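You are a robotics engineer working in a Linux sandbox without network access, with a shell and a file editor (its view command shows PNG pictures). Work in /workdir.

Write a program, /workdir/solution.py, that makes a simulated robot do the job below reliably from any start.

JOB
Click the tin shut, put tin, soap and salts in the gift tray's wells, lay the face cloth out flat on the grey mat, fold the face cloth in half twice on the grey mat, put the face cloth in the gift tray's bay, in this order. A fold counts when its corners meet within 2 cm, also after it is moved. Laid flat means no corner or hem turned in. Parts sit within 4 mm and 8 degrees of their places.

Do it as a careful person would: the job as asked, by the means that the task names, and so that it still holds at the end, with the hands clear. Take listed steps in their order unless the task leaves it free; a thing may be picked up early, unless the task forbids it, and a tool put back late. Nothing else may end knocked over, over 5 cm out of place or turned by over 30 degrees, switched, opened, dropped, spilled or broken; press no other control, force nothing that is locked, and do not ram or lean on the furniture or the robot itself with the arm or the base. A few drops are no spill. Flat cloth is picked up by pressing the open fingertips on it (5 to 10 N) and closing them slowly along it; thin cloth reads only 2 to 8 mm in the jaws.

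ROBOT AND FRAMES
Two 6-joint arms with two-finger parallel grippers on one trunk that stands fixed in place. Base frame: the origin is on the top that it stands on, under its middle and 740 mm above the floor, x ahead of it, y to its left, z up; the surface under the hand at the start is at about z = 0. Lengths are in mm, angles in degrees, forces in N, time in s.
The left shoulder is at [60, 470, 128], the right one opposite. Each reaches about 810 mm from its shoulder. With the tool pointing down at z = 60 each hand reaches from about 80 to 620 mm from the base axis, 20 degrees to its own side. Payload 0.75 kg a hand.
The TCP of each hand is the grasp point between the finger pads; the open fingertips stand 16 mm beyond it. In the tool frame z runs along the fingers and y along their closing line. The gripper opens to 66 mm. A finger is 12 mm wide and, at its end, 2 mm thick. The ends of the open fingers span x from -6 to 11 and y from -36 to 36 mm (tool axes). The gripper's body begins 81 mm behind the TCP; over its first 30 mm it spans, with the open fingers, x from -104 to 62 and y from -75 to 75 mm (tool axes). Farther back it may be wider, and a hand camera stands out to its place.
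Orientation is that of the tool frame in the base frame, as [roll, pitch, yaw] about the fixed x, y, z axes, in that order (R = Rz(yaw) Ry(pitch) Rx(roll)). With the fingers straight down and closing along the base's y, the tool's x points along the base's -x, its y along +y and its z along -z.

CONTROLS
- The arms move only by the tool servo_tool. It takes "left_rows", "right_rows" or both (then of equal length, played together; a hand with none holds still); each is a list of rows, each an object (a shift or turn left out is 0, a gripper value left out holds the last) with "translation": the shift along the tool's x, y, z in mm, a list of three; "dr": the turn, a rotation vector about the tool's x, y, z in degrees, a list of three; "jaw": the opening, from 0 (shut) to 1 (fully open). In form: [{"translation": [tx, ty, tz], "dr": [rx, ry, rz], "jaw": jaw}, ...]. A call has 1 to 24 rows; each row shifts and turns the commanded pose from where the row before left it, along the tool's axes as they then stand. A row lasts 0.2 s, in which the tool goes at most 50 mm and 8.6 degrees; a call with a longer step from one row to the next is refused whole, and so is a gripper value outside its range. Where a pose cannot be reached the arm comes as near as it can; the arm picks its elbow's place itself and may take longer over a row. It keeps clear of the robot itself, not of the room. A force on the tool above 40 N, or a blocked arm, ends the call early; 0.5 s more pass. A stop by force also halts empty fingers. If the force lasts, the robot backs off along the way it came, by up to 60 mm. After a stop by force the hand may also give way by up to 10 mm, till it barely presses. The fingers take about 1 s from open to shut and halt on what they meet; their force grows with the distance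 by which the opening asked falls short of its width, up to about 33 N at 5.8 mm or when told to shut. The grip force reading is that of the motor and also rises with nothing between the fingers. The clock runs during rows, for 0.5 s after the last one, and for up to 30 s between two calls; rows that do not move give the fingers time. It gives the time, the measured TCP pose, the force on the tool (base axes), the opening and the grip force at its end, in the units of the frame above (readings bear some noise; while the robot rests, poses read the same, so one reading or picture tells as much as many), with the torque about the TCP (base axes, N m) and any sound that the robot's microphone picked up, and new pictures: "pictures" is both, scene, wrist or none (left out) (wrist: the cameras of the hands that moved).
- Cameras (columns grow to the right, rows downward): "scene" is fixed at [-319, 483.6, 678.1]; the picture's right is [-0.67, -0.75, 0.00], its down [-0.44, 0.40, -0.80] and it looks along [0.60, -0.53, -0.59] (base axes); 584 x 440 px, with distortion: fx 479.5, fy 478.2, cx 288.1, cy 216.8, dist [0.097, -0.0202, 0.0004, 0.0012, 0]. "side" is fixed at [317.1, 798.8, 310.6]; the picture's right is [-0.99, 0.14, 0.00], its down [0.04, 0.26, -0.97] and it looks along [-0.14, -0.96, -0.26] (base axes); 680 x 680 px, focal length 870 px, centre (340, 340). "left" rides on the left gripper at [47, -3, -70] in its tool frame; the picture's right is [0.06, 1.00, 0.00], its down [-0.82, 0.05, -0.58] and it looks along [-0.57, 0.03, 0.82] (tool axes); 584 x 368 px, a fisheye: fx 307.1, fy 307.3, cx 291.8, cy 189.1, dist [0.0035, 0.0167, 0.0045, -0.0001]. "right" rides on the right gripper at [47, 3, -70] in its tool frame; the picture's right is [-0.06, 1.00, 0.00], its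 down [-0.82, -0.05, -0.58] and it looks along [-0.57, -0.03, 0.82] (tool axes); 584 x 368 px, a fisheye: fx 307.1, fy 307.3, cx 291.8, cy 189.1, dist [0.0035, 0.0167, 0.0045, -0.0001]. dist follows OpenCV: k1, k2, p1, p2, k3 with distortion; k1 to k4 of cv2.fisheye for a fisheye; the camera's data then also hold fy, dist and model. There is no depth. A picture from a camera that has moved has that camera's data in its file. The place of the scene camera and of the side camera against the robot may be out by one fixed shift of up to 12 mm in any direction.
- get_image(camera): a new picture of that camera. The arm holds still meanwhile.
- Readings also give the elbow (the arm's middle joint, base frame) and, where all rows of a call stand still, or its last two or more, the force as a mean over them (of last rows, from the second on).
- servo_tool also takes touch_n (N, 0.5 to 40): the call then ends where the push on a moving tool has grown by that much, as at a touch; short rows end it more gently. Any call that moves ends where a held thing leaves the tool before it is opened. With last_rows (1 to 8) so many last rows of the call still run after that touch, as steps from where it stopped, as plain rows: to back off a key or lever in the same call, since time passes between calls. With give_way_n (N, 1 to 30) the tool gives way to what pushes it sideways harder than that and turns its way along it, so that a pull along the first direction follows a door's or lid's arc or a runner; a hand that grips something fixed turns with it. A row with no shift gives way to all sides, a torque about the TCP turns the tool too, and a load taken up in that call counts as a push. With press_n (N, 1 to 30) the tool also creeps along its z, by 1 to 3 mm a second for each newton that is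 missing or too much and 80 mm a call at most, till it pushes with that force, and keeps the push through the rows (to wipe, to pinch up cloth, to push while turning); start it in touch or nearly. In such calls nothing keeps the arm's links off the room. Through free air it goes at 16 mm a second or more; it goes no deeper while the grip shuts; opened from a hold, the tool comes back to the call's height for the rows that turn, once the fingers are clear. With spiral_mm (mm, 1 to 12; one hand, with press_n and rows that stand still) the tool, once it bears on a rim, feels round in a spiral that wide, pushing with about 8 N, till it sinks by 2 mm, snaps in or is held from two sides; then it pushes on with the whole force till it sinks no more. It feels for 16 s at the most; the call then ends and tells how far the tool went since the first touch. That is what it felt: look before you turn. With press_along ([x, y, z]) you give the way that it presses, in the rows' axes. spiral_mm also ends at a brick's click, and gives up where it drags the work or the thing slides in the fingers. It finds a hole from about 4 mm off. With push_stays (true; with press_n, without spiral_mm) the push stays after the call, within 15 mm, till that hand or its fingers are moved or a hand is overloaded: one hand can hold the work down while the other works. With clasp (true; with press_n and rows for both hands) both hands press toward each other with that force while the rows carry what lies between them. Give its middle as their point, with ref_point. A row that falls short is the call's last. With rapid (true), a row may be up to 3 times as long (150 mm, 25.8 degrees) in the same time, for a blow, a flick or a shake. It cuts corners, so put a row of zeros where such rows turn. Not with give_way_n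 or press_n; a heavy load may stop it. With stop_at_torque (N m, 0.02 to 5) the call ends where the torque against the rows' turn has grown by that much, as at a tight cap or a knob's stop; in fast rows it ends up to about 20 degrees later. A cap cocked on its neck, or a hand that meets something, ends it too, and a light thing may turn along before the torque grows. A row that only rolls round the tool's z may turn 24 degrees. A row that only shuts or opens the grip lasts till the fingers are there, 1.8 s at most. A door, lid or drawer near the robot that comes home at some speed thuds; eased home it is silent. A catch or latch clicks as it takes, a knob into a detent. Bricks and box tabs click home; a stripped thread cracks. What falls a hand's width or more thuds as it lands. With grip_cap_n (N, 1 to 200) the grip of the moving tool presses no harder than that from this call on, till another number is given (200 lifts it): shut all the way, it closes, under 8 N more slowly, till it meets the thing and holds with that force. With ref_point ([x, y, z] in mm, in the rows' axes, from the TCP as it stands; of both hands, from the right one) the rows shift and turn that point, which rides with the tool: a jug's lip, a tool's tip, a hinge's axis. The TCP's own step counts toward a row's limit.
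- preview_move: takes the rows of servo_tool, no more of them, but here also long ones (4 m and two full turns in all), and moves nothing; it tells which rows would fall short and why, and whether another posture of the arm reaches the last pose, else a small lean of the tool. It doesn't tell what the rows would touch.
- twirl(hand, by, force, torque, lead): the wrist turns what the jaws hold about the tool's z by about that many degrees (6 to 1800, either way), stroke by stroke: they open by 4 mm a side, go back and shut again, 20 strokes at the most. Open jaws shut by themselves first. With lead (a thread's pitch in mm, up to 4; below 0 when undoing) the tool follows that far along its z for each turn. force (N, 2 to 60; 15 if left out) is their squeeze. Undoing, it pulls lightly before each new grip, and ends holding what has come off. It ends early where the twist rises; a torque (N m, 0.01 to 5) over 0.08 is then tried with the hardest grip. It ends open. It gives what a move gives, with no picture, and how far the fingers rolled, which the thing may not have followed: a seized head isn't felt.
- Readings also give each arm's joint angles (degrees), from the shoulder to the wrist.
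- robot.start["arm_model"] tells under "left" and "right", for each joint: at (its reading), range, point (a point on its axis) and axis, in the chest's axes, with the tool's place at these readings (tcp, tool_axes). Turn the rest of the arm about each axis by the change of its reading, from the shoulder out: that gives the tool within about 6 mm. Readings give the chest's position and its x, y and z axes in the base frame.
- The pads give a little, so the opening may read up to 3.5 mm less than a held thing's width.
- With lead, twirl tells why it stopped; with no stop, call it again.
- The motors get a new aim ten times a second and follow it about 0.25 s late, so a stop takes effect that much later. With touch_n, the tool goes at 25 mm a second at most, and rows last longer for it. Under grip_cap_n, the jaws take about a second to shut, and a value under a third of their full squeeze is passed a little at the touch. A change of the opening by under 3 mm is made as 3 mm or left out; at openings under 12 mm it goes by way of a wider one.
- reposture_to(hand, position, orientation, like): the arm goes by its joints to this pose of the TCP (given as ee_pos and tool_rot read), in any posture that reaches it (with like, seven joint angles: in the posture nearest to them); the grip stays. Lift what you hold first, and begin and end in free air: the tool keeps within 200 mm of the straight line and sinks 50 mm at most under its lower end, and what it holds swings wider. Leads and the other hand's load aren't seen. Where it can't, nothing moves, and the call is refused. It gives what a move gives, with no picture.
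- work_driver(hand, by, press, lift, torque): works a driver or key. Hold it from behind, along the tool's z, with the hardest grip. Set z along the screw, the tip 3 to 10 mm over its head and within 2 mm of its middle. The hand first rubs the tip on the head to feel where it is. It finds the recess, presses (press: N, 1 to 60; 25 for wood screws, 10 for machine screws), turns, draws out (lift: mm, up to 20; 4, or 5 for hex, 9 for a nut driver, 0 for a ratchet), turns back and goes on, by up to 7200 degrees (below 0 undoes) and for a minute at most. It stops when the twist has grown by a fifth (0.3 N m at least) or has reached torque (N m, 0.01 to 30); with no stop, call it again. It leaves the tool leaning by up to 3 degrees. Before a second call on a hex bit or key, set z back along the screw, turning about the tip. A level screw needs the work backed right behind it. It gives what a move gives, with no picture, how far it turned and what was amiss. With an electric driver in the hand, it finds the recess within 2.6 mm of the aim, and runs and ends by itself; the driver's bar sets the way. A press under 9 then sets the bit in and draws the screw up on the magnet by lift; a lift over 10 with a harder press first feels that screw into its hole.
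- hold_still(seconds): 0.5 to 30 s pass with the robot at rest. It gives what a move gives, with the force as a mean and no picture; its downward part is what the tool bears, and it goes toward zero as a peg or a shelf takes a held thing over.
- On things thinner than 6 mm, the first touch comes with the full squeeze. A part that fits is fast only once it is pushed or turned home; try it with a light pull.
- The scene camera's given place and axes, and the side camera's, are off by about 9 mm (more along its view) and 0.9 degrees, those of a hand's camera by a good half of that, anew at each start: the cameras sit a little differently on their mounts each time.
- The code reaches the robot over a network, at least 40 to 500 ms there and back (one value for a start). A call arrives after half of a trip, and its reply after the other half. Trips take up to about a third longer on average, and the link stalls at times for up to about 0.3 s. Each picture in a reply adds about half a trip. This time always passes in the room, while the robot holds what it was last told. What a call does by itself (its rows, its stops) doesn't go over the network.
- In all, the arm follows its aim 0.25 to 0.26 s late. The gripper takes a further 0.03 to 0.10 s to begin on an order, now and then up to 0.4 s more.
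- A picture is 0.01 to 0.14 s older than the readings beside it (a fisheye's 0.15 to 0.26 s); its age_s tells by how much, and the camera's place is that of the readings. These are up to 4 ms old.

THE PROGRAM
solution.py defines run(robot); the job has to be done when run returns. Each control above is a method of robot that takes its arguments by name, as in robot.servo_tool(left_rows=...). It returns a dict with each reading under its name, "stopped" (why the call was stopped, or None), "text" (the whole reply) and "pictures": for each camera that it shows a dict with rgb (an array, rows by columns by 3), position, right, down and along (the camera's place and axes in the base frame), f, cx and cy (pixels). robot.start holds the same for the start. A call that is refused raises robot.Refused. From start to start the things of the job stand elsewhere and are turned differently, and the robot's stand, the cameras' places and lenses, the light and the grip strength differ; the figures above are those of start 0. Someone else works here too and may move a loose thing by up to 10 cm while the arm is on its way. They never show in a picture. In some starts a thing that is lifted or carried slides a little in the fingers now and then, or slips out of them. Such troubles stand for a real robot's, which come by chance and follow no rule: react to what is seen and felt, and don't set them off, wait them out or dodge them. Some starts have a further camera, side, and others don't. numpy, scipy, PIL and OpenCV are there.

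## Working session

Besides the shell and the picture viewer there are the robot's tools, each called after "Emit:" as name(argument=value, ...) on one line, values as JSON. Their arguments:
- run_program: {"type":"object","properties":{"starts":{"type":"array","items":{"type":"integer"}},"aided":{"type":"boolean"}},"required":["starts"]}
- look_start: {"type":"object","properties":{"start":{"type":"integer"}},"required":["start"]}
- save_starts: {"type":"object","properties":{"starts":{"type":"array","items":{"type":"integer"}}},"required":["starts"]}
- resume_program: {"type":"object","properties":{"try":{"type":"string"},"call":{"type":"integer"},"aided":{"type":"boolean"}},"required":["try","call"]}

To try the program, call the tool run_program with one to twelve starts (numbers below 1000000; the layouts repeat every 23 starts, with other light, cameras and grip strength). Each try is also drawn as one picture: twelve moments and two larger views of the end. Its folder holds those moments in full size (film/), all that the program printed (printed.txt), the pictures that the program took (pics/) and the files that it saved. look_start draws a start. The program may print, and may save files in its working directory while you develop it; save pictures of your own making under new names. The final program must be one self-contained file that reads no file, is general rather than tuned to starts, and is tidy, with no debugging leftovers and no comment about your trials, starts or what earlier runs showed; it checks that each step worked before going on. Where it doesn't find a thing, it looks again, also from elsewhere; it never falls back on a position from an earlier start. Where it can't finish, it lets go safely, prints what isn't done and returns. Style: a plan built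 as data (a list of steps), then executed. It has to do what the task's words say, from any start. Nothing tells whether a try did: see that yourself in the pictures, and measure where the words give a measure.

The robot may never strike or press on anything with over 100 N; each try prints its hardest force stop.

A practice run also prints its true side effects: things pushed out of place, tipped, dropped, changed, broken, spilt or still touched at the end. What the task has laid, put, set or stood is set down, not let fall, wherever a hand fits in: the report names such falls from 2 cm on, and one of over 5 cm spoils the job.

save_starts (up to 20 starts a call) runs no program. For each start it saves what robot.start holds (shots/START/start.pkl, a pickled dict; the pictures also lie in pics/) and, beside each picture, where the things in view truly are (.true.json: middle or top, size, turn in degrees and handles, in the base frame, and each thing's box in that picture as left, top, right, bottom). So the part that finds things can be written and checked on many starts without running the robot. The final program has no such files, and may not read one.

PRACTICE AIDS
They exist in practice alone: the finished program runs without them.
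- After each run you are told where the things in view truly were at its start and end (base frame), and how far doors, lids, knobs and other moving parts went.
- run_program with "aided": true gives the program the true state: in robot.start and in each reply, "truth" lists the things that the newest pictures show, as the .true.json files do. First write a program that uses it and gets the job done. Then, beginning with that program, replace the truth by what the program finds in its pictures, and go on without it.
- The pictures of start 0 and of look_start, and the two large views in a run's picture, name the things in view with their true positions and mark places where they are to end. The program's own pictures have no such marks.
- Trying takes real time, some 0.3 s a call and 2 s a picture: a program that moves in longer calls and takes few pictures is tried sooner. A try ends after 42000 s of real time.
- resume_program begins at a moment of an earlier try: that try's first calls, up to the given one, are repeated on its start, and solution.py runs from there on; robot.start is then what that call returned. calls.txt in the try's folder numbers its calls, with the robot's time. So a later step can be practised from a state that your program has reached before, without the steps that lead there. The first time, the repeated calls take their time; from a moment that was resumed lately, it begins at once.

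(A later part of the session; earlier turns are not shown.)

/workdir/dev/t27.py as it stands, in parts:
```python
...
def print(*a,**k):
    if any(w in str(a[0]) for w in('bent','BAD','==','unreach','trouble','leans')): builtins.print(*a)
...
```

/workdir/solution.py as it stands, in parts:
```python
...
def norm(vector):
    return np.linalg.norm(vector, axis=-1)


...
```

View /workdir/runs/155_start837/film.png

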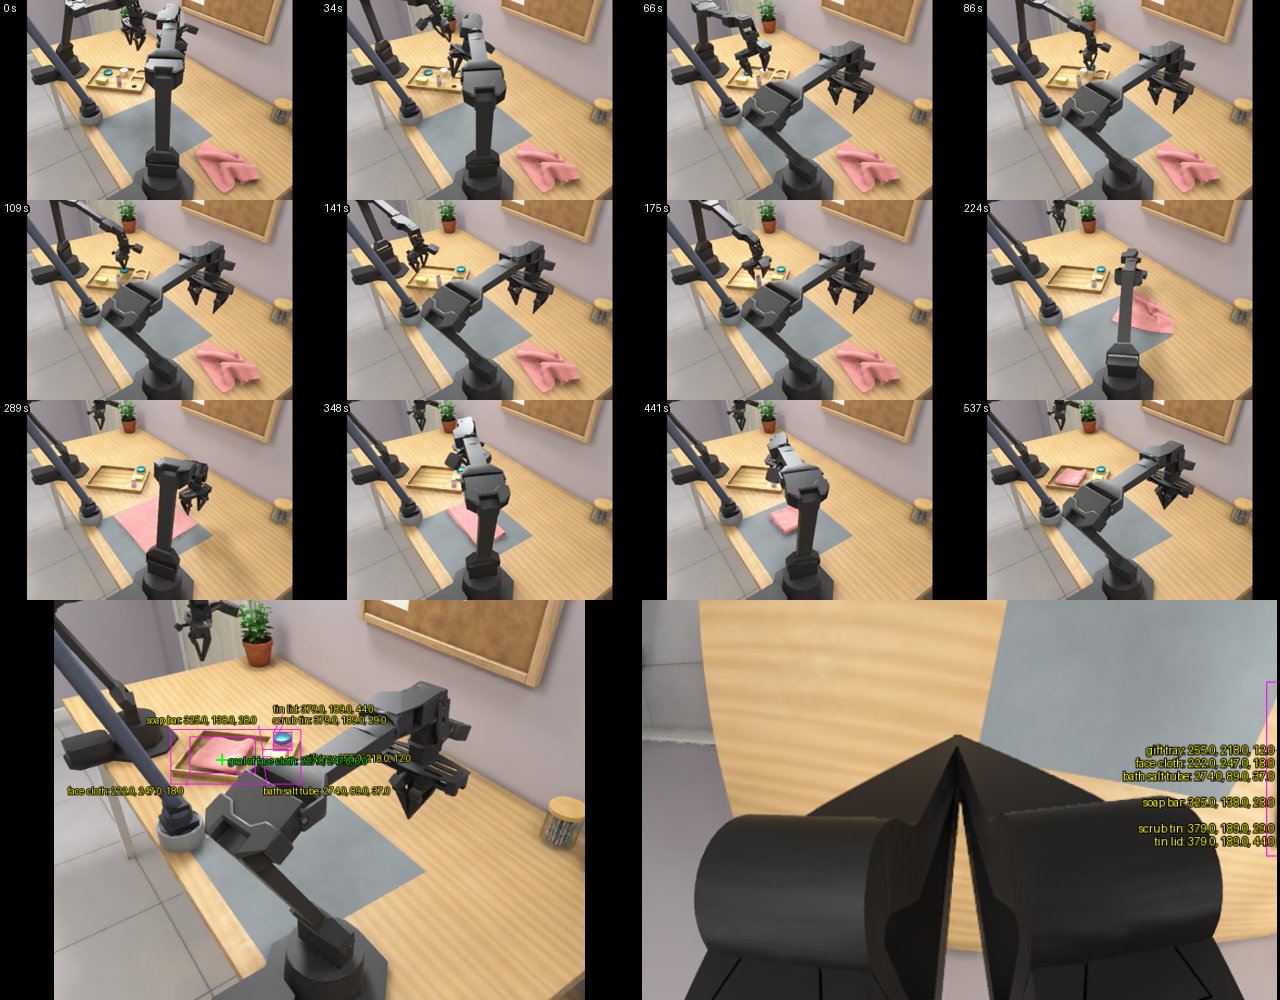

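View /workdir/tmp/m1.png

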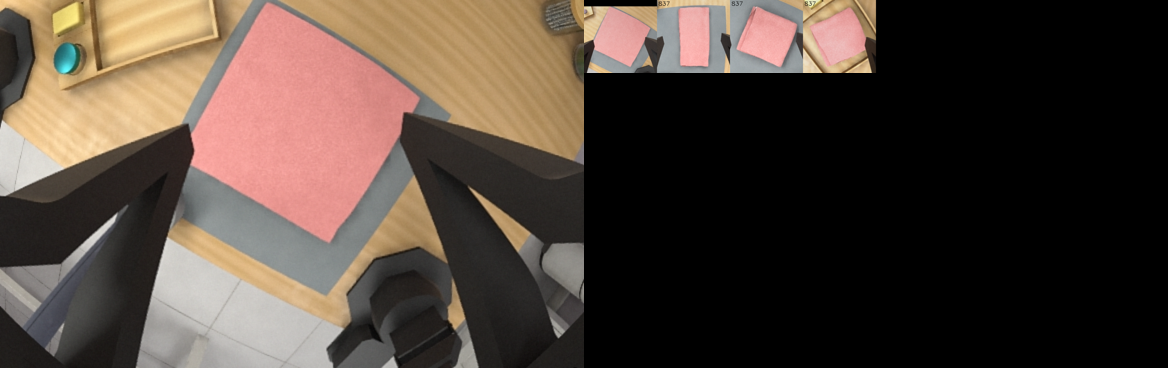

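```bash
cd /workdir
python3 - <<'E'
import glob,re,numpy as np
for d in sorted(glob.glob('/workdir/runs/15[45]_*'))[3:]:
    L=[l.split() for l in open(d+'/calls.txt') if l[0].isdigit()]; n=[int(l[0]) for l in L]; t=np.array([float(l[1]) for l in L]); dt=np.diff(t,prepend=0)
    print(d[-3:],n[-1],' '.join('%d:%.0f'%(a,b) if a%5==0 else '%.0f'%b for a,b in list(zip(n,dt))[-62:]))
E
head -3 runs/155_start837/calls.txt; ls runs/155_start837/pics | grep png | tail -14 | tr '\n' ' '; ls runs/155_start837/film
```

```text
828 215 3 155:2 1 1 1 4 160:1 3 3 1 2 165:3 2 2 2 3 170:3 5 1 1 3 175:1 1 1 1 3 180:1 5 1 3 6 185:1 1 3 1 3 190:3 6 2 3 6 195:5 3 5 5 1 200:1 2 5 2 2 205:2 4 4 4 3 210:1 6 4 3 1 215:5
829 229 6 2 170:3 3 2 1 1 175:9 2 3 3 2 180:2 3 2 2 2 185:3 3 5 1 1 190:3 1 2 1 1 195:3 1 6 1 3 200:6 1 1 3 1 205:3 3 6 2 3 210:6 2 5 2 1 215:2 6 2 2 2 220:4 3 4 2 1 225:6 4 3 1 4
830 217 3 6 4 2 160:2 1 4 2 3 165:4 2 2 4 3 170:3 2 3 3 6 175:2 1 3 2 2 180:1 1 3 2 6 185:2 4 6 1 1 190:1 3 2 3 3 195:6 2 3 6 2 200:6 2 1 2 6 205:3 2 2 4 5 210:5 3 2 6 3 215:3 2 5
831 189 3 6 130:4 1 1 1 4 135:1 3 3 1 2 140:3 2 3 2 3 145:3 5 1 1 3 150:1 1 1 1 3 155:1 5 1 3 6 160:1 1 1 3 1 165:2 2 6 1 3 170:6 2 5 1 1 175:2 5 2 2 2 180:4 3 4 2 1 185:5 4 3 1 4
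832 192 5 3 2 1 135:1 1 4 1 3 140:3 1 2 3 2 145:2 2 3 3 5 150:1 1 3 1 1 155:1 1 3 1 5 160:1 3 6 1 1 165:1 3 1 2 2 170:5 1 3 6 2 175:5 1 1 2 5 180:2 2 2 4 3 185:4 2 1 6 3 190:3 1 4
833 255 2 195:1 1 1 4 1 200:3 3 1 2 3 205:2 2 2 3 3 210:5 1 1 3 1 215:1 1 1 3 1 220:5 1 3 6 1 225:1 1 3 1 2 230:2 6 1 3 6 235:5 3 5 5 1 240:1 2 5 2 2 245:2 4 5 4 2 250:1 6 3 3 1 255:4
834 309 1 2 250:3 2 2 2 3 255:3 6 5 3 6 260:1 1 3 1 2 265:1 1 3 1 6 270:1 3 6 5 3 275:6 1 1 3 1 280:3 3 6 1 3 285:6 5 3 6 3 290:3 6 5 2 1 295:2 6 2 2 2 300:4 4 4 3 1 305:6 3 3 1 4
835 183 4 5 3 125:3 2 1 1 4 130:2 3 3 2 2 135:3 3 3 2 3 140:3 5 1 1 3 145:1 2 1 1 3 150:1 6 1 3 6 155:1 1 3 1 3 160:3 6 2 3 6 165:2 5 2 1 2 170:6 2 2 2 4 175:4 5 2 1 6 180:3 3 1 5
836 223 2 3 2 165:2 2 3 3 5 170:1 1 3 1 1 175:1 1 3 1 5 180:1 3 6 5 3 185:5 1 1 3 1 190:2 2 6 1 3 195:6 2 5 1 1 200:2 5 2 2 2 205:4 4 4 3 1 210:6 2 3 4 4 215:1 1 2 4 2 220:2 3 1 3
837 193 5 3 6 135:4 2 1 1 5 140:2 3 3 2 2 145:3 2 3 2 3 150:3 6 1 1 3 155:1 2 1 1 3 160:1 6 1 3 6 165:1 1 3 1 2 170:2 6 2 3 6 175:2 5 2 1 2 180:6 2 2 2 4 185:4 5 2 1 6 190:5 3 1 5
1 2.7 s servo_tool
2 5.5 s servo_tool
3 9.7 s servo_tool
164_right.png 166_right.png 167_right.png 171_right.png 176_right.png 185_right.png 186_right.png 199_right.png 201_right.png 207_left.png 211_right.png 212_right.png 231_left.png 232_left.png 00_0s.png
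01_34s.png
02_66s.png
03_86s.png
04_109s.png
05_141s.png
06_175s.png
07_224s.png
08_289s.png
09_348s.png
10_441s.png
11_537s.png
```

```bash
cd /workdir && printf 'def run(robot):\n    robot.hold_still(seconds=0.5)\n' > solution.py
```

```text
(no output)
```

Emit:
resume_program(try="154_start828", call=183)

```text
start 828: the program ran to its end; ended at 470 s after 1 calls; force stops 0; side effects: none; picture: runs/156_start828/film.png
truly, at the start (base frame, mm): scrub tin middle [314.0, 137.0, 23.0], turned 147.0 degrees; soap bar middle [282.0, 269.0, 20.0], turned 139.0 degrees; bath salt tube middle [228.0, 189.0, 37.0], turned 147.0 degrees; tin lid middle [364.0, 220.0, 12.0], turned 147.0 degrees; face cloth middle [283.0, -546.0, 22.0], its own corners [[252.0, -615.0, 6.0], [335.0, -558.0, 3.0], [316.0, -409.0, 3.0], [188.0, -594.0, 5.0]], 33% lying open; grey mat top [185.0, -160.0, 0.0], turned 90.0 degrees; gift tray's bay top [300.0, 209.0, 6.0], turned 147.0 degrees; gift tray middle [278.0, 174.0, 12.0], turned 147.0 degrees; cotton bud pot middle [675.0, -430.0, 48.0], turned -75.0 degrees
truly, at the end (base frame, mm): scrub tin middle [277.0, 49.0, 29.0], turned 145.0 degrees; soap bar middle [215.0, 89.0, 28.0], turned 147.0 degrees; bath salt tube middle [156.0, 126.0, 37.0], turned 148.0 degrees; tin lid middle [277.0, 49.0, 44.0], turned 147.0 degrees; face cloth middle [206.0, -160.0, 12.0], its own corners [[147.0, -103.0, 22.0], [144.0, -90.0, 17.0], [145.0, -88.0, 10.0], [138.0, -93.0, 5.0]], 27% lying open; grey mat top [185.0, -160.0, 0.0], turned 90.0 degrees; gift tray's bay top [300.0, 209.0, 6.0], turned 147.0 degrees; gift tray middle [278.0, 174.0, 12.0], turned 147.0 degrees
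```

Emit:
resume_program(try="154_start835", call=153)

```text
start 835: the program ran to its end; ended at 411 s after 1 calls; force stops 0; side effects: none; picture: runs/157_start835/film.png
truly, at the start (base frame, mm): scrub tin middle [304.0, 177.0, 23.0], turned -175.0 degrees; soap bar middle [198.0, 263.0, 20.0], turned 177.0 degrees; bath salt tube middle [204.0, 167.0, 37.0], turned -175.0 degrees; tin lid middle [294.0, 274.0, 12.0], turned -175.0 degrees; face cloth middle [316.0, -575.0, 21.0], its own corners [[284.0, -648.0, 5.0], [366.0, -592.0, 3.0], [358.0, -439.0, 3.0], [211.0, -613.0, 5.0]], 34% lying open; grey mat top [185.0, -210.0, 0.0], turned 90.0 degrees; gift tray's bay top [250.0, 226.0, 6.0], turned -175.0 degrees; gift tray middle [253.0, 185.0, 12.0], turned -175.0 degrees
truly, at the end (base frame, mm): scrub tin middle [329.0, 86.0, 29.0], turned 180.0 degrees; soap bar middle [254.0, 79.0, 28.0], turned -175.0 degrees; bath salt tube middle [186.0, 73.0, 37.0], turned -175.0 degrees; tin lid middle [329.0, 86.0, 44.0], turned -175.0 degrees; face cloth middle [219.0, -147.0, 12.0], its own corners [[157.0, -89.0, 23.0], [157.0, -73.0, 18.0], [158.0, -77.0, 10.0], [150.0, -81.0, 5.0]], 28% lying open; grey mat top [185.0, -210.0, 0.0], turned 90.0 degrees; gift tray's bay top [250.0, 226.0, 6.0], turned -175.0 degrees; gift tray middle [253.0, 185.0, 12.0], turned -175.0 degrees
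```

Emit:
resume_program(try="154_start830", call=186)

```text
start 830: the program ran to its end; ended at 582 s after 1 calls; force stops 0; side effects: none; picture: runs/158_start830/film.png
truly, at the start (base frame, mm): scrub tin middle [237.0, 244.0, 23.0], turned 31.0 degrees; soap bar middle [369.0, 215.0, 20.0], turned 23.0 degrees; bath salt tube middle [322.0, 298.0, 37.0], turned 31.0 degrees; tin lid middle [289.0, 162.0, 12.0], turned 31.0 degrees; face cloth middle [350.0, -419.0, 20.0], its own corners [[304.0, -480.0, 3.0], [398.0, -448.0, 3.0], [419.0, -292.0, 3.0], [246.0, -448.0, 4.0]], 35% lying open; grey mat top [185.0, -110.0, 0.0], turned 90.0 degrees; gift tray's bay top [307.0, 225.0, 6.0], turned 31.0 degrees; gift tray middle [286.0, 260.0, 12.0], turned 31.0 degrees; cotton bud pot middle [675.0, -380.0, 48.0], turned -75.0 degrees; body gel board middle [545.0, -175.0, -201.0], turned -90.0 degrees
truly, at the end (base frame, mm): scrub tin middle [173.0, 317.0, 29.0], turned 26.0 degrees; soap bar middle [237.0, 354.0, 28.0], turned 31.0 degrees; bath salt tube middle [296.0, 390.0, 37.0], turned 31.0 degrees; tin lid middle [173.0, 317.0, 44.0], turned 31.0 degrees; face cloth middle [209.0, -145.0, 12.0], its own corners [[162.0, -81.0, 26.0], [153.0, -66.0, 18.0], [154.0, -69.0, 10.0], [147.0, -75.0, 5.0]], 27% lying open; grey mat top [185.0, -110.0, 0.0], turned 90.0 degrees; gift tray's bay top [307.0, 225.0, 6.0], turned 31.0 degrees; gift tray middle [286.0, 260.0, 12.0], turned 31.0 degrees
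```

```bash
cd /workdir && cp tmp/final_154.py solution.py
```

```text
(no output)
```

```bash
cd /workdir && cmp solution.py tmp/final_154.py && cmp solution.py runs/155_start837/solution.py && cmp solution.py runs/154_start825/solution.py && echo "solution.py is the tried file" && wc -l solution.py && python3 - <<'E'
import numpy as np
for s,C in {828:[[147,-103],[144,-90],[145,-88],[138,-93]],835:[[157,-89],[157,-73],[158,-77],[150,-81]],830:[[162,-81],[153,-66],[154,-69],[147,-75]]}.items():
    C=np.array(C); print(s,'on the mat %.1f'%np.linalg.norm(C[:,None]-C,axis=-1).max())
E
```

```text
solution.py is the tried file
2355 solution.py
828 on the mat 15.1
835 on the mat 16.0
830 on the mat 17.5
```

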